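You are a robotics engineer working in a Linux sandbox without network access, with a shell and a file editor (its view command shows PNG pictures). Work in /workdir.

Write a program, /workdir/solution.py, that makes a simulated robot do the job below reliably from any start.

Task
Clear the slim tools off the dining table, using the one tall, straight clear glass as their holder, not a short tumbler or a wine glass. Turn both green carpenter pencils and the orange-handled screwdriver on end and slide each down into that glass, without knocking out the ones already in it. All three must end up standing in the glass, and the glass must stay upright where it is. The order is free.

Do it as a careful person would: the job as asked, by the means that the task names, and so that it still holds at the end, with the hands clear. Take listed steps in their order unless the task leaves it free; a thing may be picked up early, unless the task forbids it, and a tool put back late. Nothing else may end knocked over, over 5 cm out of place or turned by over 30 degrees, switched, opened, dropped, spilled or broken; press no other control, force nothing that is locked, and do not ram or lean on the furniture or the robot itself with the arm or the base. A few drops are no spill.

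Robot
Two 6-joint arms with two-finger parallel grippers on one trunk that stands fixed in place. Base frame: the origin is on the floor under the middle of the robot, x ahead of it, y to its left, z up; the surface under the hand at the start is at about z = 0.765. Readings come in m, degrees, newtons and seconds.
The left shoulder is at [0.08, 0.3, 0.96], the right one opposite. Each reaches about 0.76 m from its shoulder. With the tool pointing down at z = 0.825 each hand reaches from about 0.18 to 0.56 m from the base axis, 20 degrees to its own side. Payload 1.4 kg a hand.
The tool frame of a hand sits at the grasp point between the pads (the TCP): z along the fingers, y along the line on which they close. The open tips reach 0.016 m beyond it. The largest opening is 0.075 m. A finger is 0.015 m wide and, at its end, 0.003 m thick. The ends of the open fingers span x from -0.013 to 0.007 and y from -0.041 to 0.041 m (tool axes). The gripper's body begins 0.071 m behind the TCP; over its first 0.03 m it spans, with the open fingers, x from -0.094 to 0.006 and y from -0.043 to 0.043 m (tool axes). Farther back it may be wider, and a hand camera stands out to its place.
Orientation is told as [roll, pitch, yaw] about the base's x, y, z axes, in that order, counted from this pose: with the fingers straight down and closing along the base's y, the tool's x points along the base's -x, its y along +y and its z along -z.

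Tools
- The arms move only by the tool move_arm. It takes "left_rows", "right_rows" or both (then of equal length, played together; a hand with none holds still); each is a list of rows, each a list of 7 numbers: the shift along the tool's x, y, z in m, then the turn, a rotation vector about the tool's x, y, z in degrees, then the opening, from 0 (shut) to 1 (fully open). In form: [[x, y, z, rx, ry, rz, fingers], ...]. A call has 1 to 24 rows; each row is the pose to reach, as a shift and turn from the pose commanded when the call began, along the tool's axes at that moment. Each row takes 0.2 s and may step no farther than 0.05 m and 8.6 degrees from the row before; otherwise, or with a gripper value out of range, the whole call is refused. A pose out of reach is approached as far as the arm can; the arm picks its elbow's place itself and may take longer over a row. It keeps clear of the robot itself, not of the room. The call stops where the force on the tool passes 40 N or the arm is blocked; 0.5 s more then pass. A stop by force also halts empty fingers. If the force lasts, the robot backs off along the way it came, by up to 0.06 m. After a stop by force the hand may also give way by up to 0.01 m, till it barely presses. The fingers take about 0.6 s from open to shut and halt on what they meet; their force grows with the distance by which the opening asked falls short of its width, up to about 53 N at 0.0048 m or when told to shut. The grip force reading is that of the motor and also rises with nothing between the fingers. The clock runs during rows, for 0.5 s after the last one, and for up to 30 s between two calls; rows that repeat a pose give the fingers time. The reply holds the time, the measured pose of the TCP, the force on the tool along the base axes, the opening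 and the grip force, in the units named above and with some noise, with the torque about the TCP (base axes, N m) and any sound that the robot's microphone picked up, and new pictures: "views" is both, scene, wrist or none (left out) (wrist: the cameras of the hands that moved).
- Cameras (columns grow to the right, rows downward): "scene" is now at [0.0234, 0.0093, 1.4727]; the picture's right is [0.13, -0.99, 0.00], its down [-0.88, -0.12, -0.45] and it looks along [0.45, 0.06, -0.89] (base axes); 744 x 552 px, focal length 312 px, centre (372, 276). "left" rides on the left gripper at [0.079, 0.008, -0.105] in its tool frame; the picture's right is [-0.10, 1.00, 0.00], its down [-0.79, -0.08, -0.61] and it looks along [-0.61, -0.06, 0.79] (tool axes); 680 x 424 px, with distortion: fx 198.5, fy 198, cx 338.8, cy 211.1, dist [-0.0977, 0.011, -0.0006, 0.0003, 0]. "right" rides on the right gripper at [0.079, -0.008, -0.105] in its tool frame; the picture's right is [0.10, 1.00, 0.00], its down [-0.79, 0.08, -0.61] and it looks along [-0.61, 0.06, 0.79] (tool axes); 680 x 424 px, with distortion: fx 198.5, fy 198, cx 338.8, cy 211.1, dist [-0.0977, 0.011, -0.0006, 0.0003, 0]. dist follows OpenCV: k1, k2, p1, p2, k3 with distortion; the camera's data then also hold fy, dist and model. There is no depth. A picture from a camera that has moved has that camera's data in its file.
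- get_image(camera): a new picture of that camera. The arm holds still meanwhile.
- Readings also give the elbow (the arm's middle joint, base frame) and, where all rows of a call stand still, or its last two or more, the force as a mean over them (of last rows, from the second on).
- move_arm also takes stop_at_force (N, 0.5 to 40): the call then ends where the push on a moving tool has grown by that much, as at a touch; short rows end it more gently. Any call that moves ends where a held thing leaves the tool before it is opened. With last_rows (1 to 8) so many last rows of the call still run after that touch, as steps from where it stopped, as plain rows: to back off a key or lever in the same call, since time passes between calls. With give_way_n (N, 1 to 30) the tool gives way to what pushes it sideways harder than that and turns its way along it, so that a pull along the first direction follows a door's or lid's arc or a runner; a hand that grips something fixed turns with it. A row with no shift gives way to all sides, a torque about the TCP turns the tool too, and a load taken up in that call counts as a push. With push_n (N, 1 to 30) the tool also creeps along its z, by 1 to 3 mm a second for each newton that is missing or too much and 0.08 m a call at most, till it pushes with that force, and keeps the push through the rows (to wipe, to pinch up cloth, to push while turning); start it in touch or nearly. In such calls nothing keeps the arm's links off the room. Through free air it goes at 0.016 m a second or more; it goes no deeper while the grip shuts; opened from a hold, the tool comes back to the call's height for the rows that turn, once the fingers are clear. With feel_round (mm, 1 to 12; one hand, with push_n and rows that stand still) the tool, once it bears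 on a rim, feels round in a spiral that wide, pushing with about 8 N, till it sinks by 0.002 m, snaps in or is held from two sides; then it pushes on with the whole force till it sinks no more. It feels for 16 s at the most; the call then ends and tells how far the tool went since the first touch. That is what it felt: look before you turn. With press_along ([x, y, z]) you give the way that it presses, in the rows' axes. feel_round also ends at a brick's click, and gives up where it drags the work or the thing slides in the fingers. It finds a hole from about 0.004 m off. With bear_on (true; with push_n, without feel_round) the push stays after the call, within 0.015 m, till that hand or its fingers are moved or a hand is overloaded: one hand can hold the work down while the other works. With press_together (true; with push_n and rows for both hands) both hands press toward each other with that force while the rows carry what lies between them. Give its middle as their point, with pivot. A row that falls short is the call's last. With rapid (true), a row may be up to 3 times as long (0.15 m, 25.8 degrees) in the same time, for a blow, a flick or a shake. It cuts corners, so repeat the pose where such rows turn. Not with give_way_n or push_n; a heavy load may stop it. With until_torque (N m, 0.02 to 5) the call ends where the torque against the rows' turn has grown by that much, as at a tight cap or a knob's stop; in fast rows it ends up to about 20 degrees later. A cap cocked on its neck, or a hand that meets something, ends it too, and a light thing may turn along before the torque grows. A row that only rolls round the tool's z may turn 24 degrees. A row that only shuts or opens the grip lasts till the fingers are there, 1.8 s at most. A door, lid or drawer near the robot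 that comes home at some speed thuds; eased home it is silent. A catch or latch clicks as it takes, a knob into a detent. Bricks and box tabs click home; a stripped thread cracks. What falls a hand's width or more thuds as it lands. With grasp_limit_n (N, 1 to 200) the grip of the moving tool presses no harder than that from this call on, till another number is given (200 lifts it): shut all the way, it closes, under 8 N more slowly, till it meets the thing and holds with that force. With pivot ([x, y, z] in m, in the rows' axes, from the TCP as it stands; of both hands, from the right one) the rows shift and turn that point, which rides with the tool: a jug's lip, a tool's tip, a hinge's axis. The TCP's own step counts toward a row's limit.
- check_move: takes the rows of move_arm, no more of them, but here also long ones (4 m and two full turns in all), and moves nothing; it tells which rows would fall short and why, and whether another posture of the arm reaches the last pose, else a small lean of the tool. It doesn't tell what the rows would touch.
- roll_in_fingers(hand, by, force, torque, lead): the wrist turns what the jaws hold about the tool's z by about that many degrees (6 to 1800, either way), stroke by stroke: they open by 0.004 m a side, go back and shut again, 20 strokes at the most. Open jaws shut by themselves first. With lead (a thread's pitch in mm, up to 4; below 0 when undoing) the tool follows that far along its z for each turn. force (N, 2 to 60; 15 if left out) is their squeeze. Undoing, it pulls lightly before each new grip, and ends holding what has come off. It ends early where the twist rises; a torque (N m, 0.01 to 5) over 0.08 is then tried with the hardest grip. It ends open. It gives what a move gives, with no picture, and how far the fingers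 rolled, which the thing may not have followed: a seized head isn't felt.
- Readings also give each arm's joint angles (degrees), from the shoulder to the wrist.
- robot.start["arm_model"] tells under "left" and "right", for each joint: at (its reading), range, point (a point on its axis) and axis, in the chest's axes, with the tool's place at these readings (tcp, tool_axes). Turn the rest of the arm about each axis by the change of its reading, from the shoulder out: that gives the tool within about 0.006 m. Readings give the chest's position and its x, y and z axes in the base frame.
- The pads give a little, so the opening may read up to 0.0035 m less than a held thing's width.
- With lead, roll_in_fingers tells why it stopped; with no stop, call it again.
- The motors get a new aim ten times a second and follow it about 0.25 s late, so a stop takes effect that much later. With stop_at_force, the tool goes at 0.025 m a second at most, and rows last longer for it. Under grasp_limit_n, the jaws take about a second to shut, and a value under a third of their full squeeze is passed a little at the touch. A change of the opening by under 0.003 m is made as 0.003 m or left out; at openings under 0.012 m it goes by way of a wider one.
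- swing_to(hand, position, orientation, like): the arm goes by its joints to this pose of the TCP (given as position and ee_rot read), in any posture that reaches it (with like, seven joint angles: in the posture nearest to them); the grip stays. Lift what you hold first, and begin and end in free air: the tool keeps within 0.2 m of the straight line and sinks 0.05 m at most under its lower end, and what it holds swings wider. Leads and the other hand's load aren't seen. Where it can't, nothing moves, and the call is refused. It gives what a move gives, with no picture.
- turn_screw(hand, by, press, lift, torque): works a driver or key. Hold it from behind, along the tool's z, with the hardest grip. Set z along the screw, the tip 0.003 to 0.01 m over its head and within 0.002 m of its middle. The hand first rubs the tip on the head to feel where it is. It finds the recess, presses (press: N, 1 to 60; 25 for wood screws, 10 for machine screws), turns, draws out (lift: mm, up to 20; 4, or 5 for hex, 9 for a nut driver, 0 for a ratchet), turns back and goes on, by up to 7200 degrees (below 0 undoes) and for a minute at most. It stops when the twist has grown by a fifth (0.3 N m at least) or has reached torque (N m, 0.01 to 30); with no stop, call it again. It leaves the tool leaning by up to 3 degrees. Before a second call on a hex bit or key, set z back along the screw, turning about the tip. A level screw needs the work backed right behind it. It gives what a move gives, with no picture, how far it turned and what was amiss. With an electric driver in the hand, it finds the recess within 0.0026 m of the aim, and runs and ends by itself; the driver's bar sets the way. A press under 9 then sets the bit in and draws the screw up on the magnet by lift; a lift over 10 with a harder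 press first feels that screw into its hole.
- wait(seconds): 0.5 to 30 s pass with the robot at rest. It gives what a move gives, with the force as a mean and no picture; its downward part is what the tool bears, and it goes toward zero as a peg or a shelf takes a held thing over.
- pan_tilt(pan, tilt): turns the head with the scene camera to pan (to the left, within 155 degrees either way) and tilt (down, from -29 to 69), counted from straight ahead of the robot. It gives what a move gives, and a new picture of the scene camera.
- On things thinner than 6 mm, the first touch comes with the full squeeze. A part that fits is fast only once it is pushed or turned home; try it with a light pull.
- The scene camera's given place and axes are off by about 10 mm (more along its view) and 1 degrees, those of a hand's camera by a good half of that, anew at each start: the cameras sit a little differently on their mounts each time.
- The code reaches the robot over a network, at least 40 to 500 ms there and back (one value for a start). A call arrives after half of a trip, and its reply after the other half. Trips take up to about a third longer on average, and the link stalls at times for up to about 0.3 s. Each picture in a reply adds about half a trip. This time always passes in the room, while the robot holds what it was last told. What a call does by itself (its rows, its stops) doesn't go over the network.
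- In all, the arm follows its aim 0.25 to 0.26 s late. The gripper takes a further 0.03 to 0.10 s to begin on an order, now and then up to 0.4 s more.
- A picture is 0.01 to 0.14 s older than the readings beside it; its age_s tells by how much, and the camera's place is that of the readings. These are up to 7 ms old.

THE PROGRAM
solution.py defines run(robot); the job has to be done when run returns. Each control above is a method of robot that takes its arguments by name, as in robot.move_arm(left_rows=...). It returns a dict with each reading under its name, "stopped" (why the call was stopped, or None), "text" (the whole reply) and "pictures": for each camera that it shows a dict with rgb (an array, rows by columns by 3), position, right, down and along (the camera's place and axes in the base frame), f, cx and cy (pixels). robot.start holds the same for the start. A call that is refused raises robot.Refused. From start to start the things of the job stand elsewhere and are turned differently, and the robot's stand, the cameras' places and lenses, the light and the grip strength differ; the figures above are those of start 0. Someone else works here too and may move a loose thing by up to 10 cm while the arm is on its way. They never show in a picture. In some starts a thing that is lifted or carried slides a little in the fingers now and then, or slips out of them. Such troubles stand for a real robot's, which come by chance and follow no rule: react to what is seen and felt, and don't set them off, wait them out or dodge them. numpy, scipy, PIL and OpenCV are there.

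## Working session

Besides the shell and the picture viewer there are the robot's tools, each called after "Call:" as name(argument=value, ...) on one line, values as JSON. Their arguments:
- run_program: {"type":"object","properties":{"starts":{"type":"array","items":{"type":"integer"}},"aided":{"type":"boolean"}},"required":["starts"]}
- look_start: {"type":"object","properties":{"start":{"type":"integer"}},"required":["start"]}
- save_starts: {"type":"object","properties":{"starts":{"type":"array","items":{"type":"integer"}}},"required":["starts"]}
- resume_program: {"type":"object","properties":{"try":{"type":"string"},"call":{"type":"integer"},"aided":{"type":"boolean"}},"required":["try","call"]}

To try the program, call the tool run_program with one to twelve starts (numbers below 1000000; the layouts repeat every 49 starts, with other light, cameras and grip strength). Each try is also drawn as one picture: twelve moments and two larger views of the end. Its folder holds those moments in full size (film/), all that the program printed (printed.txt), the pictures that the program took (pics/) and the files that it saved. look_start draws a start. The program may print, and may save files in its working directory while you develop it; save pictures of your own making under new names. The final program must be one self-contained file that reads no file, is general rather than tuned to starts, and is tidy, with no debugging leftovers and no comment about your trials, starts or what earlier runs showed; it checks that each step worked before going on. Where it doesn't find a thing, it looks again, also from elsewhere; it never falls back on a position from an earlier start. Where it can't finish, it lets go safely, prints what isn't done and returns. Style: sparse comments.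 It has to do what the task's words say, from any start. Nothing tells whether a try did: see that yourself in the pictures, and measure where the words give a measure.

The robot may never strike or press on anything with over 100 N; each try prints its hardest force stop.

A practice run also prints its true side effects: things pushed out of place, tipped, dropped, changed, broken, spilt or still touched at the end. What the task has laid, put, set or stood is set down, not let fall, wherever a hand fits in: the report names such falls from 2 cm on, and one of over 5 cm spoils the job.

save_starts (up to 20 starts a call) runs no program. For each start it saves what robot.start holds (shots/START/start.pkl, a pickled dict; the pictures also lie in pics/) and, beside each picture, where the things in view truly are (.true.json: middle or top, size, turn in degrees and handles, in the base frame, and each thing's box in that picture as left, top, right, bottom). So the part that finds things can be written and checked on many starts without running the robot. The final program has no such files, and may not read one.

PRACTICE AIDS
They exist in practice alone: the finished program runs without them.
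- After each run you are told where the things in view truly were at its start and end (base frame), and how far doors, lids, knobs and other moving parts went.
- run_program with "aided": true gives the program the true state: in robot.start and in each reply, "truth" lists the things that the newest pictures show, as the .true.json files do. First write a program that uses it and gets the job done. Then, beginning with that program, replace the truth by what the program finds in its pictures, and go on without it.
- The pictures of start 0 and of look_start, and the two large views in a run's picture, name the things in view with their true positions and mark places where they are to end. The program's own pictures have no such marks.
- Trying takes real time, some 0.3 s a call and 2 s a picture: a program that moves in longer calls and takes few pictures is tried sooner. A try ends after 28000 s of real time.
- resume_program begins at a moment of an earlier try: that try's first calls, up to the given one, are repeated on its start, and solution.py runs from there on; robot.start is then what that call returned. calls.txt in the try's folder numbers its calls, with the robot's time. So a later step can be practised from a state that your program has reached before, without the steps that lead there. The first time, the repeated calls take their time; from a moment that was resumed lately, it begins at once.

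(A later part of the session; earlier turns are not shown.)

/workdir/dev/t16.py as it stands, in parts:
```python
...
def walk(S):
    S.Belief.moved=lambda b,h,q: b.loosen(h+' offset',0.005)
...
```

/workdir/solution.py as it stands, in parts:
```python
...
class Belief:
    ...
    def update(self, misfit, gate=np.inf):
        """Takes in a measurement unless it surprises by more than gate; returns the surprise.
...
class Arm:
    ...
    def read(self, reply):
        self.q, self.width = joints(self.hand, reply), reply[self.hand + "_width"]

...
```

```bash
cd /workdir; cat src/p1_kin.py src/p2_vis.py
```

```text
# Arm model

SIDE = {"left": 1.0, "right": -1.0}
UPPER, FORE, WRIST, HAND, CRANK = 0.264, (0.245, 0.0, 0.06), 0.074, 0.1663, 0.044
LINKS = ((1, (0, 0, UPPER)), (1, FORE), (1, (WRIST, 0, 0)), (2, (0, 0, 0)), (0, (HAND, 0, -CRANK)))
MASSES = ((1.4, (0, 0, 0.132)), (1.0, (0.122, 0, 0.03)), (0.45, (0.037, 0, 0)), (0.35, (0.03, 0, 0)),
          (0.7, (0.076, 0, -0.014)))
TOOL_AXES = np.array([[0.0, 0, 1], [0, 1, 0], [-1, 0, 0]])
LOWEST, HIGHEST = np.radians([[-148, -88, -88, -88, -88, -118], [148, 118, 85, 88, 88, 118]])
FRICTION = np.radians([0.2, 0.55, 0.42, 0.27, 0.32, 0.33])
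PARKED = np.radians([0, -40, 0, 25, 0, 0])
WIDEST = 0.075
CAMERA, GAZE = np.array([0.079, 0.0, -0.105]), np.array([-0.5, 0.0, 0.866])
PLATE_LOW, PLATE_HIGH = np.array([-0.07, -0.42, 0.83]), np.array([0.165, 0.42, 0.87])

# Balls (x, y, z, radius) that cover the links, keyed by their frame in chain().
LINK_BALLS = {
    0: [(0, 0, z, 0.05) for z in (0.13, 0.2, 0.264)],
    1: [(x, 0, 0.06, 0.045) for x in (0.0, 0.06, 0.12, 0.18, 0.245)],
    2: [(WRIST, 0, z, 0.035) for z in (0.0, 0.035, 0.07)],
    5: [(-0.044, 0, -0.16, 0.035), (-0.044, 0, -0.12, 0.035), (0.088, 0, -0.119, 0.027), (0.03, 0, -0.12, 0.015)]
       + [(x, y, -0.082, 0.018) for x in (-0.078, -0.044, -0.01) for y in (-0.027, 0.027)],
}
FINGER_BALLS = np.array([(0, 0.001, 0.01, 0.006), (-0.008, 0.002, -0.004, 0.012), (-0.016, 0.005, -0.028, 0.02),
                         (-0.05, 0.008, -0.05, 0.018), (-0.014, 0.01, -0.056, 0.02), (-0.08, 0.008, -0.062, 0.014)])
LINK_COUNT = sum(map(len, LINK_BALLS.values()))


def joints(hand, reply):
    a, side = reply[hand + "_joint angles"], SIDE[hand]
    return np.radians([-side * a[0], a[1], a[3] - 90, a[4], side * (a[5] - 90), -side * a[6]])


def mount(hand):
    return np.array([0.06, 0.3 * SIDE[hand], 0.96])


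def chain(hand, q):
    """Place and axes of each link from the upper arm out; the last is the tool's."""
    axes = turn(2, q[..., 0])
    place = mount(hand) + 0.02 * axes[..., 0]
    frames = []
    for i, (axis, link) in enumerate(LINKS, 1):
        axes = axes @ turn(axis, q[..., i])
        frames.append((place, axes))
        place = place + axes @ link
    return frames + [(place, axes @ TOOL_AXES)]


def forward(hand, q):
    return chain(hand, q)[-1]


def inverse(hand, place, axes):
    """Joint angles for a tool pose, and their slack to the nearest limit (below 0: out of reach)."""
    wrist = place - CRANK * axes[..., 0] - HAND * axes[..., 2] - mount(hand)
    swing = np.arctan2(wrist[..., 1], wrist[..., 0])
    rest = turn(2, -swing) @ axes @ TOOL_AXES.T
    pitch = np.arctan2(-rest[..., 2, 0], rest[..., 0, 0])
    x = np.hypot(wrist[..., 0], wrist[..., 1]) - 0.02 - WRIST * np.cos(pitch)
    z = wrist[..., 2] + WRIST * np.sin(pitch)
    fore = np.linalg.norm(FORE)
    cosine = np.clip((x * x + z * z - UPPER ** 2 - fore ** 2) / (2 * UPPER * fore), -1, 1)
    bend = np.arccos(cosine)
    shoulder = np.arctan2(x, z) - np.arctan2(fore * np.sin(bend), UPPER + fore * cosine)
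    elbow = bend - np.arctan2(FORE[0], FORE[2])
    q = vector(swing, shoulder, elbow, (pitch - shoulder - elbow + np.pi) % (2 * np.pi) - np.pi,
               np.arcsin(np.clip(rest[..., 1, 0], -1, 1)), np.arctan2(-rest[..., 1, 2], rest[..., 1, 1]))
    return q, np.minimum(np.minimum(q - LOWEST, HIGHEST - q).min(-1), (bend - 0.15) / 2)


def gravity(hand, q):
    """Torque of the arm's weight on each joint."""
    frames = chain(hand, q)
    torque = np.zeros(np.shape(q))
    for k, (mass, centre) in enumerate(MASSES):
        point = frames[k][0] + frames[k][1] @ centre
        for j in range(k + 1):
            place, axes = frames[j]
            torque[..., j + 1] += dot(np.cross(point - place, -9.81 * mass * UP), axes[..., LINKS[j][0]])
    return torque


def balls(hand, q, width, load=()):
    """Centres and radii of balls over the links, then the fingers, then the load."""
    frames = chain(hand, q)
    fingers = FINGER_BALLS + (0, width / 2, 0, 0)
    groups = list(LINK_BALLS.items()) + [(5, fingers), (5, fingers * (1, -1, 1, 1)), (5, load)]
    groups = [(frames[k], np.reshape(group, (-1, 4))) for k, group in groups]
    centres = [place[..., None, :] + group[:, :3] @ np.swapaxes(axes, -1, -2) for (place, axes), group in groups]
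    return np.concatenate(centres, -2), np.concatenate([group[:, 3] for _, group in groups])


def hand_axes(ahead, above, tilt):
    """Tool axes with the camera's side toward ahead and the fingers tilted toward it from straight down."""
    cos, sin = np.cos(tilt)[..., None], np.sin(tilt)[..., None]
    x, z = cos * ahead + sin * above, sin * ahead - cos * above
    return np.stack([x, np.cross(z, x), z], -1)


# Pictures

# marks: the butt's end first; clear: which marks are in plain view; sure: evidence for that order.
Sighting = namedtuple("Sighting", "kind marks clear sure")


class View:
    """A picture with its camera. eye and axes begin as told and are corrected later."""

    def __init__(self, reply, camera, arms):
        picture = reply["pictures"][camera]
        self.camera = camera
        self.q = {hand: arm.q for hand, arm in arms.items()}
        self.width = {hand: arm.width for hand, arm in arms.items()}
        u, _, vt = np.linalg.svd(vector(picture["right"], picture["down"], picture["along"]))
        self.told = self.eye, self.axes = np.array(picture["position"], float), u @ vt
        self.focal = np.array([picture["f"], picture.get("fy", picture["f"])], float)
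        self.centre = np.array([picture["cx"], picture["cy"]], float)
        self.lens = np.array(picture.get("dist", np.zeros(5)), float)
        rgb = np.asarray(picture["rgb"])[..., :3].astype(np.float32)
        self.size = np.array(rgb.shape[1::-1])
        top, low = rgb.max(2), rgb.min(2)
        plain = (top - low < 0.35 * top) & (top > np.percentile(top, 80)) & (top < 250)
        rgb /= np.median(rgb[plain], axis=0) if plain.sum() > 500 else 160
        self.grey = rgb.mean(2)
        red, green, blue = cv2.split(cv2.GaussianBlur(rgb, (0, 0), 0.6))
        top, low = np.maximum.reduce([red, green, blue]), np.minimum.reduce([red, green, blue])
        self.green = (green - np.maximum(red, blue)) / (green + 0.2)
        self.orange = (red - np.maximum(green, blue)) / (red + 0.2)
        self.green_or_wood = (green - blue) / (top + 0.1)
        self.bare = ((low > 0.25) & (top - low < 0.25 * top)).astype(np.float32)
        self.white = ((low > 0.43) & (top - low < 0.14 * top)).astype(np.float32)

    def distort(self, n):
        k1, k2, p1, p2, k3 = self.lens
        x, y = n[..., 0], n[..., 1]
        r2 = x * x + y * y
        gain = 1 + r2 * (k1 + r2 * (k2 + r2 * k3))
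        return vector(x * gain + 2 * p1 * x * y + p2 * (r2 + 2 * x * x),
                      y * gain + p1 * (r2 + 2 * y * y) + 2 * p2 * x * y)

    def project(self, points):
        local = (points - self.eye) @ self.axes
        n = np.clip(local[..., :2] / np.maximum(local[..., 2:], 1e-6), -4, 4)
        return self.distort(n) * self.focal + self.centre

    def rays(self, pixels):
        """Directions in the camera's own axes."""
        n = bent = np.clip((pixels - self.centre) / self.focal, -2.2, 2.2)
        for _ in range(14 if self.lens.any() else 0):
            n = n + bent - self.distort(n)
        return unit(vector(n[..., 0], n[..., 1], 1.0))

    def shows(self, points, margin=3):
        pixels = self.project(points)
        return np.all((pixels > margin) & (pixels < self.size - 1 - margin), -1)

    def sample(self, image, points):
        pixels = self.project(points)
        return ndimage.map_coordinates(image, [pixels[..., 1], pixels[..., 0]], order=1, mode="nearest")


class Plane:
    """A plane in space on which a picture is measured; unwanted tells which of its points to leave out."""

    def __init__(self, view, origin, normal, unwanted=lambda points: np.zeros(points.shape[:-1], bool)):
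        self.view, self.origin, self.normal, self.unwanted = view, origin, normal, unwanted

    def points(self, pixels):
        rays = self.view.rays(pixels) @ self.view.axes.T
        reach = (self.origin - self.view.eye) @ self.normal / (rays @ self.normal + 1e-9)
        return self.view.eye + rays * np.where(reach > 0, reach, 1e3)[..., None]

    def across(self, way):
        return np.cross(self.normal, way)

    def patches(self, image, faint, strong):
        """Points of each patch of one colour, out to half its strength."""
        count, labels, stats, _ = cv2.connectedComponentsWithStats((image > faint).astype(np.uint8))
        for label in np.nonzero(stats[1:count, 4] >= 8)[0] + 1:
            x, y, w, h = stats[label, :4]
            rows, columns = np.nonzero(labels[y:y + h, x:x + w] == label)
            values = image[rows + y, columns + x]
            peak = np.percentile(values, 85)
            points = self.points(vector(columns + x, rows + y)[values > 0.52 * peak])
            points = points[~self.unwanted(points)]
            if len(points) and peak > strong and np.linalg.norm(points - self.view.eye, axis=1).max() < 1.4:
                yield points

    def strips(self, points):
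        """Splits a patch into straight strips; gives the middle, way and points of each."""
        for _ in range(3):
            if len(points) < 12:
                return
            way = main_axis(points)
            own = np.ones(len(points), bool)
            if np.ptp(points @ self.across(way)) > 0.026:
                angles = np.radians(np.arange(0, 180, 2))[:, None]
                offsets = (np.cos(angles) * way + np.sin(angles) * self.across(way)) @ points.T
                offsets -= offsets.min(1, keepdims=True)
                counts = [np.convolve(np.bincount((row / 0.002).astype(int)), np.ones(8)) for row in offsets]
                best = np.argmax([c.max() for c in counts])
                own = np.abs(offsets[best] - (counts[best].argmax() - 3) * 0.002) < 0.0095
            if own.sum() >= 12:
                yield points[own].mean(0), main_axis(points[own]), points[own]
            points = points[~own]


def main_axis(points):
    return np.linalg.svd(points - points.mean(0), full_matrices=False)[2][0]


def spread(values):
    return np.diff(np.percentile(values, [3, 97]))[0]


def find_pencils(plane):
    view, found = plane.view, []
    for patch in sorted(plane.patches(view.green, 0.07, 0.11), key=len, reverse=True):
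        for middle, way, points in plane.strips(patch):
            along, side = (points - middle) @ way, plane.across(way)
            known = any(to_segment(middle, *marks) < 0.006 for marks in found)
            if known or not (0.03 < np.ptp(along) < 0.19 and spread(points @ side) < 0.024):
                continue
            steps = np.arange(along.min() - 0.05, along.max() + 0.05, 0.0005)
            lanes = np.linspace(-0.003, 0.003, 5)[:, None] * side
            profile = view.sample(view.green, middle + steps[:, None, None] * way + lanes).mean(1)
            painted = steps[profile > 0.45 * np.percentile(profile[100:-100], 70)]
            painted = max(np.split(painted, np.nonzero(np.diff(painted) > 0.007)[0] + 1), key=len)
            if len(painted) < 40:
                continue
            marks = middle + painted[[0, -1], None] * way
            beyond = marks[:, None] + np.array([-1, 1])[:, None, None] * np.linspace(0.004, 0.012, 5)[:, None] * way
            beside = np.concatenate([beyond + 0.012 * side, beyond - 0.012 * side], 1)
            wood = view.sample(view.orange, beyond).mean(1) - view.sample(view.orange, beside).mean(1)
            lead = np.diff(np.where(view.sample(view.bare, beside).mean(1) > 0.6, wood - 0.03, 0))[0]
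            full = np.ptp(painted) > 0.96 * np.ptp(SHAPES["pencil"].marks)
            clear = view.shows(beyond[:, 0]) & (full | (view.sample(view.grey, beyond[:, :3]).mean(1) > 0.25))
            order = slice(None, None, 1 if lead > 0 else -1)
            found.append(marks)
            yield Sighting("pencil", marks[order], clear[order], min(abs(lead) / 0.05, 2) * clear.all())


def shaft_ridge(plane, lines):
    """How much darker than both its sides each point of these lines is."""
    view = plane.view
    side = 0.007 * plane.across(unit(lines[..., -1:, :] - lines[..., :1, :]))
    left, core, right = (view.sample(view.grey, lines + k * side) for k in (-1, 0, 1))
    beside = np.minimum(left, right)
    ridge = np.clip((beside - core) / (beside + 0.2), -0.1, 0.3)
    return ridge * (view.shows(lines) & (view.sample(view.green, lines) < 0.05) & ~plane.unwanted(lines))


def find_shaft(plane, cap, way, fan=12, aside=4):
    """Strength and points of the best thin line from within aside mm of a cap and fan degrees of way."""
    angles = np.radians(np.arange(-fan, fan + 0.1, 0.5))[:, None, None, None]
    ways = np.cos(angles) * way + np.sin(angles) * plane.across(way)
    roots = cap + 0.001 * np.arange(-aside, aside + 1)[:, None, None] * plane.across(way)
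    lines = (roots + ways * np.linspace(0.03, 0.1, 24)[:, None]).reshape(-1, 24, 3)
    ridge = shaft_ridge(plane, lines).mean(-1)
    return ridge.max(), lines[ridge.argmax()]


def find_caps(plane):
    return [p for p in plane.patches(plane.view.orange, 0.2, 0.24) if 0.012 < np.linalg.norm(np.ptp(p, axis=0)) < 0.085]


def find_screwdrivers(plane):
    view = plane.view
    for pair in combinations(find_caps(plane), 2):
        marks = np.array([cap.mean(0) for cap in pair])
        way = unit(marks[1] - marks[0])
        handle = view.sample(view.grey, np.linspace(*marks, 16)[5:-5])
        if 0.055 < np.linalg.norm(marks[1] - marks[0]) < 0.12 and np.median(handle) < 0.42:
            shafts = find_shaft(plane, marks[0], -way)[0], find_shaft(plane, marks[1], way)[0]
            girths = [spread(cap @ plane.across(way)) for cap in pair]
            lead = (shafts[1] - shafts[0]) / 0.08 + (girths[0] - girths[1]) / 0.008
            clear = np.array([view.shows(cap, 1).all() for cap in pair])
            order = slice(None, None, 1 if lead > 0 else -1)
            yield Sighting("screwdriver", marks[order], clear[order], min(abs(lead), 2) * clear.all())


def find_blades(plane, way):
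    """Sightings of a screwdriver's front cap and tip, for one that points about along way."""
    view = plane.view
    for cap in find_caps(plane):
        strength, line = find_shaft(plane, cap.mean(0), way, 45, 4 if view.camera in SIDE else 13)
        if strength > 0.05:
            ahead = unit(line[-1] - line[0])
            root = line[0] + ahead * ((cap.mean(0) - line[0]) @ ahead)
            line = line[0] + ahead * np.arange(0, 0.15, 0.001)[:, None]
            ridge = shaft_ridge(plane, line)
            end = np.cumsum(ridge[:-20] - 0.5 * strength).argmax()
            beyond = slice(end + 6, end + 20)
            tip = (view.shows(line[beyond]).all() and ridge[beyond].mean() < 0.2 * strength
                   and view.sample(view.grey, line[beyond]).min() > 0.4 and ridge[:end + 1].mean() > 0.08
                   and view.sample(view.green, line[end:end + 20]).max() < 0.05)
            trace("   blade", view.camera, strength, end, tip)
            if end > 25:
                yield Sighting("screwdriver", np.array([root, line[end]]), np.array([True, tip]), 0)


FINDERS = {"pencil": find_pencils, "screwdriver": find_screwdrivers}


def find_lying(view, kind):
    """Slim sightings that have bare table on both sides."""
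    shape = SHAPES[kind]
    plane = Plane(view, (TABLE + shape.height) * UP, UP)
    for sighting in FINDERS[kind](plane):
        a, b = sighting.marks
        line, side = np.linspace(a, b, 12), plane.across(unit(b - a))
        bare = view.sample(view.bare, line + np.array([-1, 1])[:, None, None] * (shape.width / 2 + 0.015) * side)
        green = view.sample(view.green, line + np.arange(-0.04, 0.04, 0.001)[:, None, None] * side).mean(1)
        if bare.mean() > 0.45 and np.sum(green > max(green.max() / 2, 0.05)) < 36:
            yield sighting


def is_whole(sighting):
    first, last = SHAPES[sighting.kind].marks
    ratio = np.linalg.norm(sighting.marks[1] - sighting.marks[0]) / (last - first)
    return sighting.clear.all() and 0.85 < ratio < 1.2


def find_rims(view, low, high, least=0.3):
    """Dark rings of the rim's size at the rim's height, as (score, middle), the best first."""
    step, gap, spokes = 0.00125, 0.0035, 20
    radii = RIM_RADIUS * (np.linspace(0.88, 1.12, 7) if view.camera in SIDE else np.ones(1))
    pad = int((radii[-1] + gap) / step) + 3
    xs, ys = (np.arange(low[i] - pad * step, high[i] + pad * step, step) for i in (0, 1))
    pixels = view.project(vector(xs[:, None], ys[None], RIM)).astype(np.float32)
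    flat = cv2.GaussianBlur(cv2.remap(np.log(view.grey + 0.1), pixels, None, cv2.INTER_CUBIC), (0, 0), 0.7)

    def shifted(image, by):
        matrix = np.float32([[1, 0, by[1] / step], [0, 1, by[0] / step]])
        return cv2.warpAffine(image, matrix, image.shape[::-1], flags=cv2.INTER_LINEAR | cv2.WARP_INVERSE_MAP)

    scores = np.zeros(radii.shape + flat.shape, np.float32)
    for way in level(np.arange(spokes) * np.pi / spokes):
        ridge = np.clip((np.minimum(shifted(flat, gap * way), shifted(flat, -gap * way)) - flat) / 0.07, -0.5, 1)
        scores += [(shifted(ridge, radius * way) + shifted(ridge, -radius * way)) / (2 * spokes) for radius in radii]
    score, xs, ys = scores.max(0)[pad:-pad, pad:-pad], xs[pad:-pad], ys[pad:-pad]
    peaks = (score >= cv2.dilate(score, np.ones((25, 25), np.uint8))) & (score > least)
    return sorted(((score[i, j], vector(xs[i], ys[j], RIM)) for i, j in np.argwhere(peaks)), key=lambda r: -r[0])


def find_standing(view, glass, most):
    """Foot and top, from the glass's axis, of each pencil that shows in the glass from above."""
    x, y = np.meshgrid(*[np.arange(-0.027, 0.0271, 0.003)] * 2)
    spots = vector(x, y, 0)[np.hypot(x, y) < 0.026]
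    feet, tops = np.moveaxis(list(product(spots + GLASS_FLOOR * UP, spots + RIM * UP)), 1, 0)
    lows = Plane(view, RIM * UP, UP).points(view.project(glass + 0.9 * feet + 0.1 * tops))
    lines = lows[:, None] + np.linspace(0, 1, 12)[:, None] * (glass + tops - lows)[:, None]
    paint = view.sample(cv2.GaussianBlur(np.clip(view.green_or_wood / 0.14 - 1, -0.5, 0.5), (0, 0), 1.5), lines)
    lengths, found = np.linalg.norm(lines[:, -1] - lows, axis=1), []
    # A pencil stands straight, or else it leans on the wall.
    unlikely = np.clip(0.022 - np.hypot(*tops.T[:2]), 0, np.hypot(*(tops - feet).T[:2]))
    for _ in range(most):
        score = paint.mean(1) * (lengths + 0.012) - 0.15 * unlikely
        best = score.argmax()
        trace("   standing", score[best] * 1000, (feet[best, :2] * 1000).round(0), (tops[best, :2] * 1000).round(0))
        if score[best] < 0.001:
            break
        found.append((feet[best], tops[best]))
        paint = np.where(to_segment(lines, lows[best], lines[best, -1] + 1e-6) < 0.0075, np.minimum(paint, -0.05), paint)
    return found


def shows_handle(view, glass):
    """Whether an orange cap shows over the glass."""
    x, y, z = np.meshgrid(*[np.arange(-0.03, 0.031, 0.005)] * 2, RIM + np.arange(0.045, 0.07, 0.005))
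    return np.mean(view.sample(view.orange, glass + vector(x, y, z)) > 0.2) > 0.03


def find_fingertip(view, expected):
    """Pixel of the end of a dark finger against the table, or None."""
    left, top = np.round(expected).astype(int) - 36
    patch = cv2.GaussianBlur(view.grey[top:top + 96, left:left + 72], (0, 0), 0.6)
    patch = cv2.resize(patch, None, fx=4, fy=4, interpolation=cv2.INTER_LINEAR)
    dark, light = np.percentile(patch[-80:], 15), np.median(patch[:200])
    for _ in range(2):
        shade = patch < (dark + light) / 2
        if not shade[-1].any():
            return None
        labels = cv2.connectedComponents(shade.astype(np.uint8))[1]
        finger = labels == np.bincount(labels[-1][shade[-1]]).argmax()
        rows, columns = np.nonzero(finger)
        row = rows.min()
        column = columns[rows <= row + 8].mean()
        if not 24 <= row <= 300:
            return None
        light = np.median(patch[row - 24:row - 8, max(int(column) - 16, 0):int(column) + 16])
    if light > 1.5 * dark + 0.05 and 8 < finger[row + 24].sum() < 56:
        return np.array([left + (column - 1.5) / 4, top + (row - 1.5) / 4])
    return None
```

```bash
cd /workdir; cat src/p3_est.py src/p4_room.py
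```

```text
# Estimation

class Belief:
    """Kalman filter over the errors of the joints and cameras and the places of things."""

    def __init__(self, start):
        self.mean, self.cover, self.slots = np.zeros(0), np.zeros((0, 0)), {}
        self.reset("scene camera", np.zeros(6), [0.01, 0.01, 0.018] + [0.02] * 3)
        for hand in SIDE:
            self.reset(hand + " camera", np.zeros(6), [0.006] * 3 + [0.01] * 3)
            self.reset(hand + " offset", np.zeros(6), np.radians([1.4, 2.2, 2.2, 2.8, 2, 2.8]))
            self.reset(hand + " sag", np.radians([0, 0.08, 0.04, 0.65, 0.9, 0.4]),
                       np.radians([0, 0.03, 0.05, 0.25, 0.45, 0.5]))
            q = joints(hand, start)
            self.update(lambda s: (self.tool_pose(hand, q, s)[0] - forward(hand, q)[0]) / 0.004)

    def __getitem__(self, name):
        return self.mean[self.slots[name]]

    def reset(self, name, value, sigma):
        if name not in self.slots:
            self.slots[name] = slice(len(self.mean), len(self.mean) + len(value))
            self.mean, self.cover = np.pad(self.mean, (0, len(value))), np.pad(self.cover, (0, len(value)))
        slot = self.slots[name]
        self.mean[slot] = value
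        self.cover[slot, :] = self.cover[:, slot] = 0
        self.loosen(name, sigma)

    def loosen(self, name, sigma):
        slot = self.slots[name]
        self.cover[slot, slot] += np.eye(slot.stop - slot.start) * np.square(sigma)

    def update(self, misfit, gate=np.inf):
        """Takes in a measurement unless it surprises by more than gate; returns the surprise.

        misfit maps a batch of states to errors in standard deviations.
        """
        mean, nudges = self.mean, np.vstack([np.zeros(len(self.mean)), 1e-6 * np.eye(len(self.mean))])
        for _ in range(3):
            errors = misfit({name: (mean + nudges)[:, slot] for name, slot in self.slots.items()})
            slope = (errors[1:] - errors[0]).T / 1e-6
            news = errors[0] + slope @ (self.mean - mean)
            weight = np.linalg.inv(slope @ self.cover @ slope.T + np.eye(len(news)))
            gain = self.cover @ slope.T @ weight
            mean = self.mean - gain @ news
        surprise = news @ weight @ news
        if surprise < gate:
            cover = self.cover - gain @ slope @ self.cover
            self.mean, self.cover = mean, (cover + cover.T) / 2
        return surprise

    def joint_error(self, hand, q, state=None):
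        state = state or self
        return state[hand + " offset"] + state[hand + " sag"] * gravity(hand, q)

    def true_joints(self, hand, q, state=None):
        return q + self.joint_error(hand, q, state)

    def tool_pose(self, hand, q, state=None):
        return forward(hand, self.true_joints(hand, q, state))

    def solve(self, hand, place, axes):
        """Joint readings at which the tool truly has this pose, and their slack."""
        q, slack = inverse(hand, place, axes)
        q = q - self.joint_error(hand, q - self.joint_error(hand, q))
        return q, np.minimum(slack, np.minimum(q - LOWEST, HIGHEST - q).min(-1))

    def camera_pose(self, view, state=None):
        error = (state or self)[view.camera + " camera"]
        eye, axes = view.told
        eye, axes = eye + apply(axes, error[..., :3]), axes @ Rotation.from_rotvec(error[..., 3:]).as_matrix()
        if view.camera in SIDE:
            told_place, told_axes = forward(view.camera, view.q[view.camera])
            place, tool_axes = self.tool_pose(view.camera, view.q[view.camera], state)
            swing = tool_axes @ told_axes.T
            eye, axes = place + apply(swing, eye - told_place), swing @ axes
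        return eye, axes

    def correct(self, view):
        view.eye, view.axes = self.camera_pose(view)
        return view

    def point_misfit(self, view, pixel, model, noise):
        """Measurement: the point model(state) shows at this pixel."""
        ray = view.rays(pixel)
        first = unit(np.cross(ray, (0, 1, 0)))
        sideways = np.array([first, np.cross(ray, first)]).T * view.focal[0] / noise

        def misfit(state):
            eye, axes = self.camera_pose(view, state)
            return apply(np.swapaxes(axes, -1, -2), unit(model(state) - eye)) @ sideways
        return misfit

    def rod_misfit(self, view, pixels, clear, model, noise):
        """Measurement: both pixels lie on the line through the points model(state), and the clear ones at them."""
        rays = view.rays(pixels)

        def misfit(state):
            eye, axes = self.camera_pose(view, state)
            ends = [point - eye for point in model(state)]
            normal = unit(np.cross(*ends))
            across, along = [], []
            for ray, end, is_clear in zip(rays, ends, clear):
                seen = axes @ ray
                sigmas = [np.hypot(0.6 / view.focal[0], n / np.linalg.norm(end[0])) for n in noise]
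                across.append(dot(normal, seen) / sigmas[0])
                along.append(is_clear * dot(np.cross(normal, unit(end)), seen) / sigmas[1])
            return vector(*across, *along)
        return misfit


# Obstacles and paths

def hidden(view, points, margin=0.01):
    """Which points the robot itself covers in this picture."""
    reach = np.linalg.norm(points - view.eye, axis=-1)
    rays = (points - view.eye) / reach[..., None]
    covered = np.zeros(reach.shape, bool)
    for hand in SIDE:
        if hand != view.camera:
            centres, radii = balls(hand, view.q[hand], view.width[hand])
            for centre, radius in zip([*centres, mount(hand)], [*radii, 0.06]):
                along = rays @ (centre - view.eye)
                miss = dot(centre - view.eye, centre - view.eye) - along ** 2
                covered |= (miss < (radius + margin) ** 2) & (along > 0) & (along < reach)
    share = (PLATE_HIGH[2] - view.eye[2]) / np.minimum(rays[..., 2], -1e-6)
    over = view.eye[:2] + share[..., None] * rays[..., :2]
    on_plate = np.all((over > PLATE_LOW[:2] - margin) & (over < PLATE_HIGH[:2] + margin), -1)
    return covered | on_plate & (share > 0) & (share < reach)


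def behind_glass(view, points, glass, top=RIM):
    """Which points show within the outline of the glass."""
    axis = glass + np.linspace(TABLE, top, 12)[:, None] * UP - view.eye
    rays = unit(points - view.eye)[..., None, :]
    return np.linalg.norm(np.cross(rays, axis), axis=-1).min(-1) < GLASS_RADIUS + 0.008


def on_rim(view, points, glass):
    """Which points show on the rim of the glass."""
    rays = points - view.eye
    over = view.eye + rays * (RIM - view.eye[2]) / np.minimum(rays[..., 2:], -1e-6)
    return np.abs(np.linalg.norm((over - glass)[..., :2], axis=-1) - RIM_RADIUS) < 0.004


def crowding(gap, wanted, least):
    """Cost of having less room than wanted; endless under least."""
    return np.where(gap < least, np.inf, np.square(np.clip((wanted - gap) / (wanted - least), 0, None)))


class Room:
    """The table's outline and what stands on it, as upright prisms and lying rods."""

    CELL, CORNER = 0.005, np.array([-0.4, -1.1])

    def __init__(self, belief):
        self.belief = belief
        xs, ys = (self.CORNER[i] + self.CELL * np.arange(n) for i, n in enumerate((320, 440)))
        self.cells = vector(xs[:, None], ys[None], TABLE)
        plate = np.all((self.cells > PLATE_LOW - UP) & (self.cells < PLATE_HIGH), -1)
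        self.fixed = [(self.distances(plate), PLATE_HIGH[2]), (self.distances(self.disc((-0.02, 0), 0.06)), 1.6),
                      (self.distances(self.disc(mount("left"), 0.045) | self.disc(mount("right"), 0.045)), 0.99)]
        self.prisms, self.inland, self.free = [], None, None
        self.glass, self.glass_top, self.rods = None, RIM, {}

    def disc(self, centre, radius):
        return np.linalg.norm(self.cells[..., :2] - np.asarray(centre)[:2], axis=-1) < radius

    def distances(self, mask):
        return ndimage.distance_transform_edt(~mask) * self.CELL if mask.any() else np.ones(mask.shape)

    def lookup(self, field, points):
        index = (points[..., :2] - self.CORNER) / self.CELL
        return ndimage.map_coordinates(field, index.reshape(-1, 2).T, order=1, mode="nearest").reshape(index.shape[:-1])

    def morph(self, mask, operation, size):
        kernel = cv2.getStructuringElement(cv2.MORPH_ELLIPSE, (int(size / self.CELL) | 1,) * 2)
        return cv2.morphologyEx(mask.astype(np.uint8), operation, kernel) > 0

    def larger(self, mask, area):
        labels = ndimage.label(mask, np.ones((3, 3)))[0]
        return mask & (np.bincount(labels.ravel())[labels] * self.CELL ** 2 > area)

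    def hulls(self, mask):
        outlines = cv2.findContours(mask.astype(np.uint8), cv2.RETR_EXTERNAL, cv2.CHAIN_APPROX_SIMPLE)[0]
        filled = np.zeros(mask.shape, np.uint8)
        for outline in outlines:
            cv2.fillConvexPoly(filled, cv2.convexHull(outline), 1)
        return filled > 0

    def scan(self, views):
        """Finds the table as the hull of the largest bright plain area, and what covers it."""
        seen, white, floor = np.zeros((3,) + self.cells.shape[:2])
        for view in views:
            shown = view.shows(self.cells) & ~hidden(view, self.cells, 0.02)
            seen += shown
            white += shown * view.sample(view.white, self.cells)
            floor += shown & (view.sample(view.orange, self.cells) > 0.1)
        self.seen, self.covered = seen > 0, white + floor < 0.5 * seen
        labels, count = ndimage.label(self.morph(white > 0.5 * seen, cv2.MORPH_OPEN, 0.04))
        if not count:
            raise Trouble("the table is not in sight")
        table = self.hulls(labels == np.bincount(labels[labels > 0]).argmax())
        self.inland = self.distances(~table) - self.distances(table)

    def furnish(self, view, tools, rims):
        """Broad dark areas count as bottles, other marks as plates; tools and the glass are left out."""
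        covered = self.covered.copy()
        spots = self.cells[covered]
        own = np.zeros(len(spots), bool) if self.glass is None else behind_glass(view, spots, self.glass, self.glass_top)
        for a, b in tools:
            own |= to_segment(spots, a, b) < 0.045
        covered[covered] = ~own
        solid = self.morph(self.morph(covered, cv2.MORPH_CLOSE, 0.02), cv2.MORPH_OPEN, 0.025)
        seeds = self.morph(solid, cv2.MORPH_OPEN, 0.065) & (self.inland > 0.035)
        tall = self.morph(ndimage.binary_dilation(seeds, iterations=60, mask=solid), cv2.MORPH_CLOSE, 0.12)
        tall, low = self.hulls(self.larger(tall, 0.012)), self.larger(covered & (self.inland > 0.035), 0.0005)
        tall |= (self.distances(tall) < 0.06) & ~self.seen
        glasses = np.any([self.disc(rim, 0.04) for rim in rims] + [np.zeros_like(low)], 0)
        self.prisms = [(self.distances(tall), TABLE + 0.32), (self.distances(glasses), TABLE + 0.18),
                       (self.distances(low), TABLE + 0.04)]
        self.free = np.minimum(self.inland, self.distances(tall | low | glasses | ~self.seen))

    def from_things(self, points, skip=()):
        z = points[..., 2]
        gaps = [np.hypot(self.lookup(field, points), np.maximum(z - top, 0)) for field, top in self.fixed + self.prisms]
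        if self.glass is not None and "glass" not in skip:
            outside = np.linalg.norm(points[..., :2] - self.glass[:2], axis=-1) - GLASS_RADIUS
            gaps.append(np.hypot(np.maximum(outside, 0), np.maximum(z - self.glass_top, 0)))
        gaps += [to_segment(points, a, b) - radius for name, (a, b, radius) in self.rods.items() if name not in skip]
        return np.min(gaps, 0)

    def gaps(self, hand, q, width, load=(), skip=()):
        """Room around each ball of the arm: to the things and the parked other arm, and to the table."""
        centres, radii = balls(hand, self.belief.true_joints(hand, q), width, load)
        other = chain("left" if hand == "right" else "right", PARKED)
        parked = [to_segment(centres, other[i][0], other[j][0]) - 0.09 for i, j in ((0, 1), (1, 2), (2, 5))]
        return np.min([self.from_things(centres, skip), *parked], 0) - radii, centres[..., 2] - TABLE - radii

    def route(self, hand, start, goal, width, load=()):
        """A smooth joint path that keeps its distance, found by bending a Bezier curve at random."""
        t = np.linspace(0, 1, 40)[:, None]
        basis = np.array([1, 4, 6, 4, 1]) * t ** np.arange(5) * (1 - t) ** np.arange(4, -1, -1)
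        random = np.random.default_rng(0)
        best = np.linspace(start, goal, 5)
        for scale in (0.7, 0.7, 0.5, 0.5, 0.35, 0.25, 0.2, 0.15, 0.1, 0.1):
            knots = np.tile(best, (50, 1, 1))
            knots[1:, 1:4] += scale * random.random((49, 1, 1)) * (random.normal(size=(49, 3, 6)) * 0.6
                                                                    + random.normal(size=(49, 1, 6)))
            knots[1:8, 1:4, 1] = best[1:4, 1] - scale * np.linspace(0.2, 1.5, 7)[:, None]
            knots[:, 1:4] = np.clip(knots[:, 1:4], LOWEST + 0.06, HIGHEST - 0.06)
            paths = basis @ knots
            things, table = self.gaps(hand, paths, width, load)
            gap = np.minimum(things.min(-1), table.min(-1) + 0.01)
            places = forward(hand, paths)[0]
            steps = np.linalg.norm(np.diff(paths, axis=1), axis=-1) + 3 * np.linalg.norm(np.diff(places, axis=1), axis=-1)
            toll = 1 + 12 * np.square(np.clip(1 - gap / 0.07, 0, None)) + 200 * np.clip(1 - gap / 0.02, 0, None)
            if len(load):
                toll += 30 * np.clip(0.08 - self.lookup(self.inland, places), 0, 0.1) + 3 * (places[..., 2] - TABLE)
            choice = np.argmin(dot(steps, toll[:, 1:] + toll[:, :-1]))
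            best, path, gap = knots[choice], paths[choice], gap[choice]
        trace("   route", hand, "gap", gap.min(), "ends", gap[0], gap[-1])
        if gap.min() < min(0.01, gap[0] - 0.004, gap[-1] - 0.004):
            raise Trouble(f"no free path for the {hand} arm")
        return path
```

```bash
cd /workdir; cat src/p6_plan.py; cat dev/build.py dev/ed.py
```

```text
# Choice of grips

# at: the fingertips' place along the tool; side: +1 with the camera toward the tool's tip; angles in degrees:
# tilt of the fingers toward the camera's side, lean about the tool's axis, skew about the vertical.
Grip = namedtuple("Grip", "at side tilt lean skew cost")
Plan = namedtuple("Plan", "cost hand grip target")
NO_PLAN = Plan(np.inf, None, None, None)
HOVER, OVER_RIM, STAND_OFF = 0.06, 0.03, 0.06
PAD = np.array([0.0, 0.0, 0.008])
HEADINGS = np.radians(np.arange(-180, 180, 7.5))
HEAD = np.array([0.02, 0.0, 1.47])

STANDING_GRIPS = {
    "pencil": [Grip(0.018, 1, 28, 0, 0, 0), Grip(0.017, 1, 20, 0, 0, 0.4), Grip(0.014, 1, 10, 0, 0, 1),
               Grip(0.012, 1, 0, 0, 0, 1.6), Grip(0.113, -1, 28, 0, 0, 2), Grip(0.113, -1, 20, 0, 0, 2.6)],
    "screwdriver": [Grip(0.05, 1, tilt, lean, 0, (25 - tilt) / 30 + lean ** 2 / 40)
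                    for tilt, lean in product((25, 15, 5, -5), (0, 6, -6, 12, -12))],
}
TILTS = (20, 0, -20, -35, -45, -52)
MOVING_GRIPS = {
    kind: [Grip(at, side, tilt, lean, skew, abs(at - places[0]) / 0.04 + abs(tilt) / 60 + leans[lean] + abs(skew) / 15)
           for at, side, tilt, lean, skew in product(places, (1, -1), TILTS, leans, (0, 30, -30))]
    for kind, places, leans in (("pencil", (0.065, 0.012, 0.116), {0: 0, 8: 1.5, -8: 1.5}),
                                ("screwdriver", (0.055, 0.135, 0.18), {0: 0, 10: 1.5, -10: 1.5, 22: 4, -22: 4}))
}


def jaw_gap(kind, grip):
    return SHAPES[kind].width + (0.022 if kind == "pencil" else 0.028 - abs(grip.lean) * 0.0004) + abs(grip.skew) * 0.0004


def grip_pose(kind, grip, butt, way, height=0.0):
    """Pose of the open hand with its lowest fingertip this high over the table."""
    tilt, lean, skew = np.radians([grip.tilt, grip.lean, grip.skew])
    local = turn(2, skew) @ turn(0, lean) @ hand_axes(grip.side * level(0.0), UP, tilt)
    rise = np.abs(local[2]) @ (0.006, jaw_gap(kind, grip) / 2, 0.016)
    offset = local[:, 2] * (0.016, min(rise - SHAPES[kind].height, 0.016), 0)
    frame = turn(2, np.arctan2(way[..., 1], way[..., 0]))
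    return (butt + grip.at * way) * (1, 1, 0) - frame @ offset + (TABLE + rise + height) * UP, frame @ local


class Hold:
    """Where a tool lies in the hand: butt and way in tool axes, from (slide, lift, shift, pivot, yaw)."""

    def __init__(self, kind, state):
        self.kind, self.state, self.shape = kind, state, SHAPES[kind]
        slide, lift, shift, pivot, yaw = np.moveaxis(state, -1, 0)
        self.way = vector(np.cos(pivot) * np.cos(yaw), np.sin(yaw), np.sin(pivot) * np.cos(yaw))
        self.butt = PAD + vector(-lift * np.sin(pivot), shift, lift * np.cos(pivot)) - slide[..., None] * self.way

    @classmethod
    def of(cls, kind, butt, way, place, axes):
        butt, way = (butt - place) @ axes - PAD, way @ axes
        pivot = np.arctan2(way[2], way[0])
        return cls(kind, np.array([-butt @ way, butt @ (-np.sin(pivot), 0, np.cos(pivot)), 0, pivot, 0]))

    @classmethod
    def after(cls, kind, grip):
        butt, way = (TABLE + SHAPES[kind].height) * UP, level(0.0)
        return cls.of(kind, butt, way, *grip_pose(kind, grip._replace(skew=0), butt, way))

    def point(self, along):
        return self.butt + along * self.way

    def load(self):
        return [(*self.point(along), self.shape.width / 2) for along in np.linspace(0, self.shape.length, 7)]

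    def foot(self):
        """The end farther from the fingers, and the way to it."""
        if self.state[0] < self.shape.length / 2:
            return self.point(self.shape.length), self.way
        return self.butt, -self.way

    def grip(self, taken):
        """What has become of the grip that was taken."""
        tilt = (np.degrees(self.state[3]) + 90) % 180 - 90
        return taken._replace(at=self.state[0], tilt=np.clip(tilt, -45, 45), skew=0)

    def upright(self, place, heading, down=-UP):
        """Pose of the hand that has the tool on end, its foot at place."""
        def frame(first, second):
            second = unit(second - dot(second, first)[..., None] * first)
            return np.stack(np.broadcast_arrays(first, second, np.cross(first, second)), -1)

        foot, way = self.foot()
        axes = frame(down, level(heading + np.pi / 2)) @ frame(way, np.array([0.0, 1, 0])).T
        return place - apply(axes, foot), axes


def finger_edges(widths):
    """Points on the edges of both fingers, in tool axes."""
    outline = np.array([(0.006, -0.07), (0.006, 0.016), (-0.006, 0.016), (-0.042, -0.02), (-0.062, -0.04)])
    x, z = np.vstack([np.linspace(a, b, 20) for a, b in zip(outline, outline[1:])]).T
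    thickness = 0.003 + 0.3 * (0.016 - z)
    return np.vstack([vector(x, side * (width / 2 + share * thickness), z)
                      for width in widths for side in (1, -1) for share in (0, 0.5, 1)])


def lowest_foot(hold, spot, heading, down=-UP):
    """How low the tool's foot can go at this spot from the glass's axis before the fingers near the rim."""
    place, axes = hold.upright(spot * (1, 1, 0), heading, down)
    edges = finger_edges([hold.shape.width, hold.shape.width + 0.009])
    points = place[..., None, :] + edges @ np.swapaxes(axes, -1, -2)
    from_wall = np.abs(np.linalg.norm(points[..., :2], axis=-1) - RIM_RADIUS)
    return np.where(from_wall < 0.004, RIM + 0.003 - points[..., 2], 0).max(-1)


def reach_cost(slack):
    return crowding(slack, 0.25, 0.03)


class Planner:
    def __init__(self, belief, room):
        self.belief, self.room = belief, room
        self.failed = Counter()

    def gripping(self, hand, kind, grip, butt, way, skip):
        """Cost of gripping tools that lie so, and the joint angles over them."""
        low, slack = self.belief.solve(hand, *grip_pose(kind, grip, butt, way))
        high, more = self.belief.solve(hand, *grip_pose(kind, grip, butt, way, HOVER))
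        cost = 1.5 * reach_cost(np.minimum(slack, more + 0.03))
        able = np.isfinite(cost)
        if able.any():
            things, table = self.room.gaps(hand, np.array([low[able], high[able]]), jaw_gap(kind, grip), skip=skip)
            centres, radii = balls(hand, low[able], jaw_gap(kind, grip))
            plate = np.linalg.norm(centres - np.clip(centres, PLATE_LOW, PLATE_HIGH), axis=-1) - radii - 0.012
            table += 0.015 + np.clip(-self.room.lookup(self.room.inland, centres) - radii - 0.01, 0, 0.02)
            gap = np.minimum.reduce([things.min((0, 2)), table[..., :LINK_COUNT].min((0, 2)), plate.min(-1)])
            cost[able] += 4 * crowding(gap, 0.03, 0.004)
        return cost, high

    def standing(self, hand, hold, headings=HEADINGS):
        """Cost of standing a held tool in the glass from each heading, and the joint angles over the rim."""
        glass, back = self.room.glass, STAND_OFF * level(headings)
        foot = max(lowest_foot(hold, 0.006 * level(0.0), 0.0), GLASS_FLOOR)
        feet = [glass - back + (RIM + OVER_RIM) * UP] + [glass + 0 * back + z * UP for z in (RIM + OVER_RIM, foot)]
        q, slack = self.belief.solve(hand, *hold.upright(np.array(feet), headings))
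        things, table = self.room.gaps(hand, q, hold.shape.width, skip=["glass"])
        cost = 1.5 * reach_cost(slack.min(0)) + 6 * crowding(slack.min(0), 0.12, 0.03)
        cost += 4 * crowding(np.minimum(things, table).min((0, 2)), 0.05, 0.01)
        centres, radii = balls(hand, q[1], hold.shape.width)
        for z in (RIM, RIM + 0.08):
            in_sight = (to_segment(centres, HEAD, glass + z * UP) - radii).min(-1)
            cost += 0.7 * np.clip(1 - in_sight / 0.04, 0, 1.5)
        return cost + 60 * max(foot - GLASS_FLOOR - 0.01, 0), q[0]

    def entry(self, hand, hold, heading, contents, tried):
        """Foot and top of the line on which a held tool slides in, clear of the wall and of the contents."""
        spots = np.vstack([0 * UP] + [radius * level(heading + HEADINGS[::4]) for radius in (0.005, 0.01, 0.017)])
        feet, tops = np.moveaxis(list(product(spots + GLASS_FLOOR * UP, spots + RIM * UP)), 1, 0)
        share, down = np.linspace(0, 1, 12), unit(feet - tops)
        lines = feet[:, None] + share[:, None] * (tops - feet)[:, None]
        radii = np.where(share > 0.7, hold.shape.width / 2, 0.005)
        wall = (BORE_RADIUS - np.linalg.norm(lines[..., :2], axis=-1) - radii + 0.006 * (1 - share)).min(1)
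        cost = 1.7 * crowding(wall, 0.013, 0.001) + 2 * np.arccos(-down[:, 2])
        if hold.kind == "pencil":
            # Let go with a lean, it falls against the wall and leaves the middle free.
            lean = np.hypot(down @ level(heading) / 0.1, down @ level(heading + np.pi / 2) / 0.15)
            cost += 1.5 * np.clip(1 - lean, 0, None)
            cost += sum(0.25 * (1 + unit(down * (1, 1, 0)) @ unit(top * (1, 1, 0))) for _, top in contents)
        for pencil in contents:
            gap = (to_segment(lines, *pencil) - 0.005 - radii).min(1)
            cost += 2 * np.square(np.clip(1 - gap / 0.008, 0, None))
        for top in tried:
            cost += 1.5 * (np.linalg.norm(tops - top, axis=1) < 0.007)
        cost += 100 * np.maximum(lowest_foot(hold, feet, heading, down) - GLASS_FLOOR, 0)
        for places in (feet, tops + OVER_RIM * UP):
            slack = self.belief.solve(hand, *hold.upright(self.room.glass + places, heading, down))[1]
            cost += 2 * np.square(np.clip(1 - slack / 0.1, 0, None))
        trace("   entry", (feet[cost.argmin(), :2] * 1000).round(0), (tops[cost.argmin(), :2] * 1000).round(0), cost.min())
        return feet[cost.argmin()], tops[cost.argmin()]

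    def direct(self, kind, butts, ways, skip):
        """For tools that lie so: hand, grip and the cost of taking each straight to the glass."""
        for hand in SIDE:
            for grip in STANDING_GRIPS[kind]:
                standing, over_rim = self.standing(hand, Hold.after(kind, grip))
                if np.isfinite(standing).any():
                    cost, high = self.gripping(hand, kind, grip, butts, ways, skip)
                    travel = 0.3 * np.abs(high[:, None] - over_rim).max(-1)
                    yield hand, grip, grip.cost + cost + (standing + travel).min(1)

    def plan(self, tool, butt, way, prefer=NO_PLAN):
        """The best way to go on with a tool: to the glass, or first to a better place on the table."""
        kind, skip = tool.kind, [tool.name]

        def rank(plan):
            return plan.cost + 0.5 * (plan.hand != prefer.hand) + 0.5 * (plan.grip != prefer.grip) + self.failed[plan[1:3]]

        plans = [Plan(cost[0], hand, grip, None) for hand, grip, cost in self.direct(kind, butt[None], way[None], skip)]
        if min(map(rank, plans + [NO_PLAN])) > 5.5:
            places = self.better_places(kind, butt + 0.06 * way, skip)
            takes = [(hand, grip, *self.gripping(hand, kind, grip, butt[None], way[None], skip))
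                     for hand in SIDE for grip in MOVING_GRIPS[kind]]
            for hand, grip, first, high in sorted(takes, key=lambda take: take[1].cost + take[2][0])[:16]:
                cost, target = self.laying(hand, kind, Hold.after(kind, grip).grip(grip), high, places, skip)
                plans.append(Plan(2 + grip.cost + first[0] + cost, hand, grip, target))
        return min([NO_PLAN] + plans, key=rank)

    def better_places(self, kind, near, skip=()):
        """Butts and ways at which a tool would lie on bare table, and the cost of going on from there."""
        shape = SHAPES[kind]
        x, y, heading = np.meshgrid(np.arange(0.2, 0.65, 0.04), np.arange(-0.52, 0.53, 0.04), HEADINGS[::3])
        ways = level(heading.ravel())
        butts = vector(x.ravel(), y.ravel(), TABLE + shape.height) - ways * shape.length / 2
        points = butts[:, None] + np.linspace(0, shape.length, 6)[:, None] * ways[:, None]
        space = np.minimum(self.room.lookup(self.room.free, points), self.room.from_things(points, skip)).min(1)
        roomy = space >= min(0.055, np.sort(space)[-100])
        butts, ways = butts[roomy], ways[roomy]
        later = np.min([cost for _, _, cost in self.direct(kind, butts, ways, skip)] + [np.full(len(ways), 20)], 0)
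        later = later + 3 * np.linalg.norm(butts + 0.06 * ways - near, axis=1)
        good = np.argsort(later)[:400]
        return butts[good], ways[good], later[good]

    def laying(self, hand, kind, grip, start, places, skip=()):
        """Cost of laying a tool down at the best of these places, and its butt and way there."""
        butts, ways, later = places
        cost, there = self.gripping(hand, kind, grip, butts, ways, skip)
        cost += later + 0.3 * np.abs(there - start).max(-1)
        return cost.min(), (butts[cost.argmin()], ways[cost.argmin()])

    def viewpoint(self, hand, start, target, distance):
        """Joint angles at which the hand's camera looks down on target, and their cost."""
        heading, tilt, lean = np.random.default_rng(0).uniform((-np.pi, -0.7, -0.6), (np.pi, 0.8, 0.6), (5000, 3)).T
        axes = hand_axes(level(heading), UP, tilt) @ turn(0, lean)
        gaze = axes @ GAZE
        q, slack = self.belief.solve(hand, target - distance * gaze - axes @ CAMERA, axes)
        q, gaze, slack = q[slack > 0.05], gaze[slack > 0.05], slack[slack > 0.05]
        if not len(q):
            return None, np.inf
        things, table = self.room.gaps(hand, q, WIDEST)
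        cost = (4 * np.arccos(-gaze[:, 2]) + 0.5 * reach_cost(slack) + 0.15 * np.abs(q - start).max(-1)
                + 2 * crowding(np.minimum(things, table).min(-1), 0.06, 0.025))
        return q[cost.argmin()], cost.min()


import glob,re,sys
final='final' in sys.argv
parts=sorted(glob.glob('/workdir/src/p*.py'))
extra=[a for a in sys.argv[1:] if a.endswith('.py')]
src=''
for i,p in enumerate(parts):
    src+=open(p).read()
    if i==0 and not final: src+=open('/workdir/dev/trace.py').read()+'\n\n'
for p in extra: src+='\n\n'+open(p).read()
if final: src=''.join(l for l in src.splitlines(True) if not re.match(r'\s*trace\w*\(',l))
src=src.rstrip('\n')+'\n'
open('/workdir/solution.py','w').write(src)
print(len(src.splitlines()),'lines')
def sub(f,a,b,n=1):
    f='/workdir/src/'+{'0':'p0_head','1':'p1_kin','2':'p2_vis','3':'p3_est','4':'p4_room','5':'p5_arm','6':'p6_plan','7':'p7_job'}[str(f)]+'.py'
    s=open(f).read(); assert s.count(a)==n,(f,a,s.count(a)); open(f,'w').write(s.replace(a,b))
```

```bash
cd /workdir; cp -r src src_v4; python3 dev/build.py final; awk 'length>120{print FILENAME":"FNR": "length": "$0}' solution.py; python3 - <<'E'
import ast,collections
src=open('/workdir/solution.py').read()
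t=ast.parse(src)
# unused locals
for f in ast.walk(t):
    if isinstance(f,ast.FunctionDef):
        st=collections.Counter(); ld=set()
        for n in ast.walk(f):
            if isinstance(n,ast.Name):
                (ld.add(n.id) if isinstance(n.ctx,ast.Load) else st.update([n.id]))
            if isinstance(n,ast.ExceptHandler) and n.name: st.update([n.name])
        args=[a.arg for a in f.args.args if a.arg not in('self','cls')]
        un=[k for k in list(st)+args if k not in ld and k!='_']
        if un: print(f.name,f.lineno,un)
# unused globals / methods / attrs
names=collections.Counter(n.id for n in ast.walk(t) if isinstance(n,ast.Name) and isinstance(n.ctx,ast.Load))
attrs=collections.Counter(n.attr for n in ast.walk(t) if isinstance(n,ast.Attribute) and isinstance(n.ctx,ast.Load))
for n in ast.walk(t):
    if isinstance(n,(ast.FunctionDef,ast.ClassDef)) and not names[n.name] and not attrs[n.name]: print('unused def',n.name)
    if isinstance(n,ast.Attribute) and isinstance(n.ctx,ast.Store) and not attrs[n.attr]: print('unused attr',n.attr,n.lineno)
for n in t.body:
    if isinstance(n,ast.Assign):
        for m in ast.walk(n):
            if isinstance(m,ast.Name) and isinstance(m.ctx,ast.Store) and not names[m.id]: print('unused global',m.id)
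E
```

```text
1675 lines
solution.py:424: 121:         paint = np.where(to_segment(lines, lows[best], lines[best, -1] + 1e-6) < 0.0075, np.minimum(paint, -0.05), paint)
solution.py:666: 121:         own = np.zeros(len(spots), bool) if self.glass is None else behind_glass(view, spots, self.glass, self.glass_top)
solution.py:712: 122:             steps = np.linalg.norm(np.diff(paths, axis=1), axis=-1) + 3 * np.linalg.norm(np.diff(places, axis=1), axis=-1)
solution.py:750: 123:                 position, orientation, like = (reply[self.hand + key] for key in ("_position", "_ee_rot", "_joint angles"))
solution.py:818: 122:     return SHAPES[kind].width + (0.022 if kind == "pencil" else 0.028 - abs(grip.lean) * 0.0004) + abs(grip.skew) * 0.0004
solution.py:976: 123:             return plan.cost + 0.5 * (plan.hand != prefer.hand) + 0.5 * (plan.grip != prefer.grip) + self.failed[plan[1:3]]
solution.py:1209: 121:         in_glass = any(self.stowed.values()) and behind_glass(view, sighting.marks, self.room.glass, self.room.glass_top)
solution.py:1244: 121:         others = [at for score, at in self.rims if score > 0.4 and (glass is None or np.hypot(*(at - glass)[:2]) > 0.06)]
solution.py:1455: 124:             astray = to_segment(sighting.marks.mean(0), a, b) if kind == "pencil" else np.linalg.norm(sighting.marks[0] - a)
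solution.py:1479: 121:                 self.see_cap(self.belief.correct(view), lambda state: self.held_point(self.hold().shape.marks[1], state))
solution.py:1505: 121:         self.travel(arm, self.belief.solve(arm.hand, *grip_pose(kind, grip, *target, HOVER))[0], load=self.hold().load())
see_fingers 1102 ['surprise']
calibrate 1281 ['trouble']
unused def run
unused def __init__
unused def __init__
unused def __init__
unused def __getitem__
unused def __init__
unused def __init__
unused def __init__
unused def __init__
unused def __init__
unused def __init__
```

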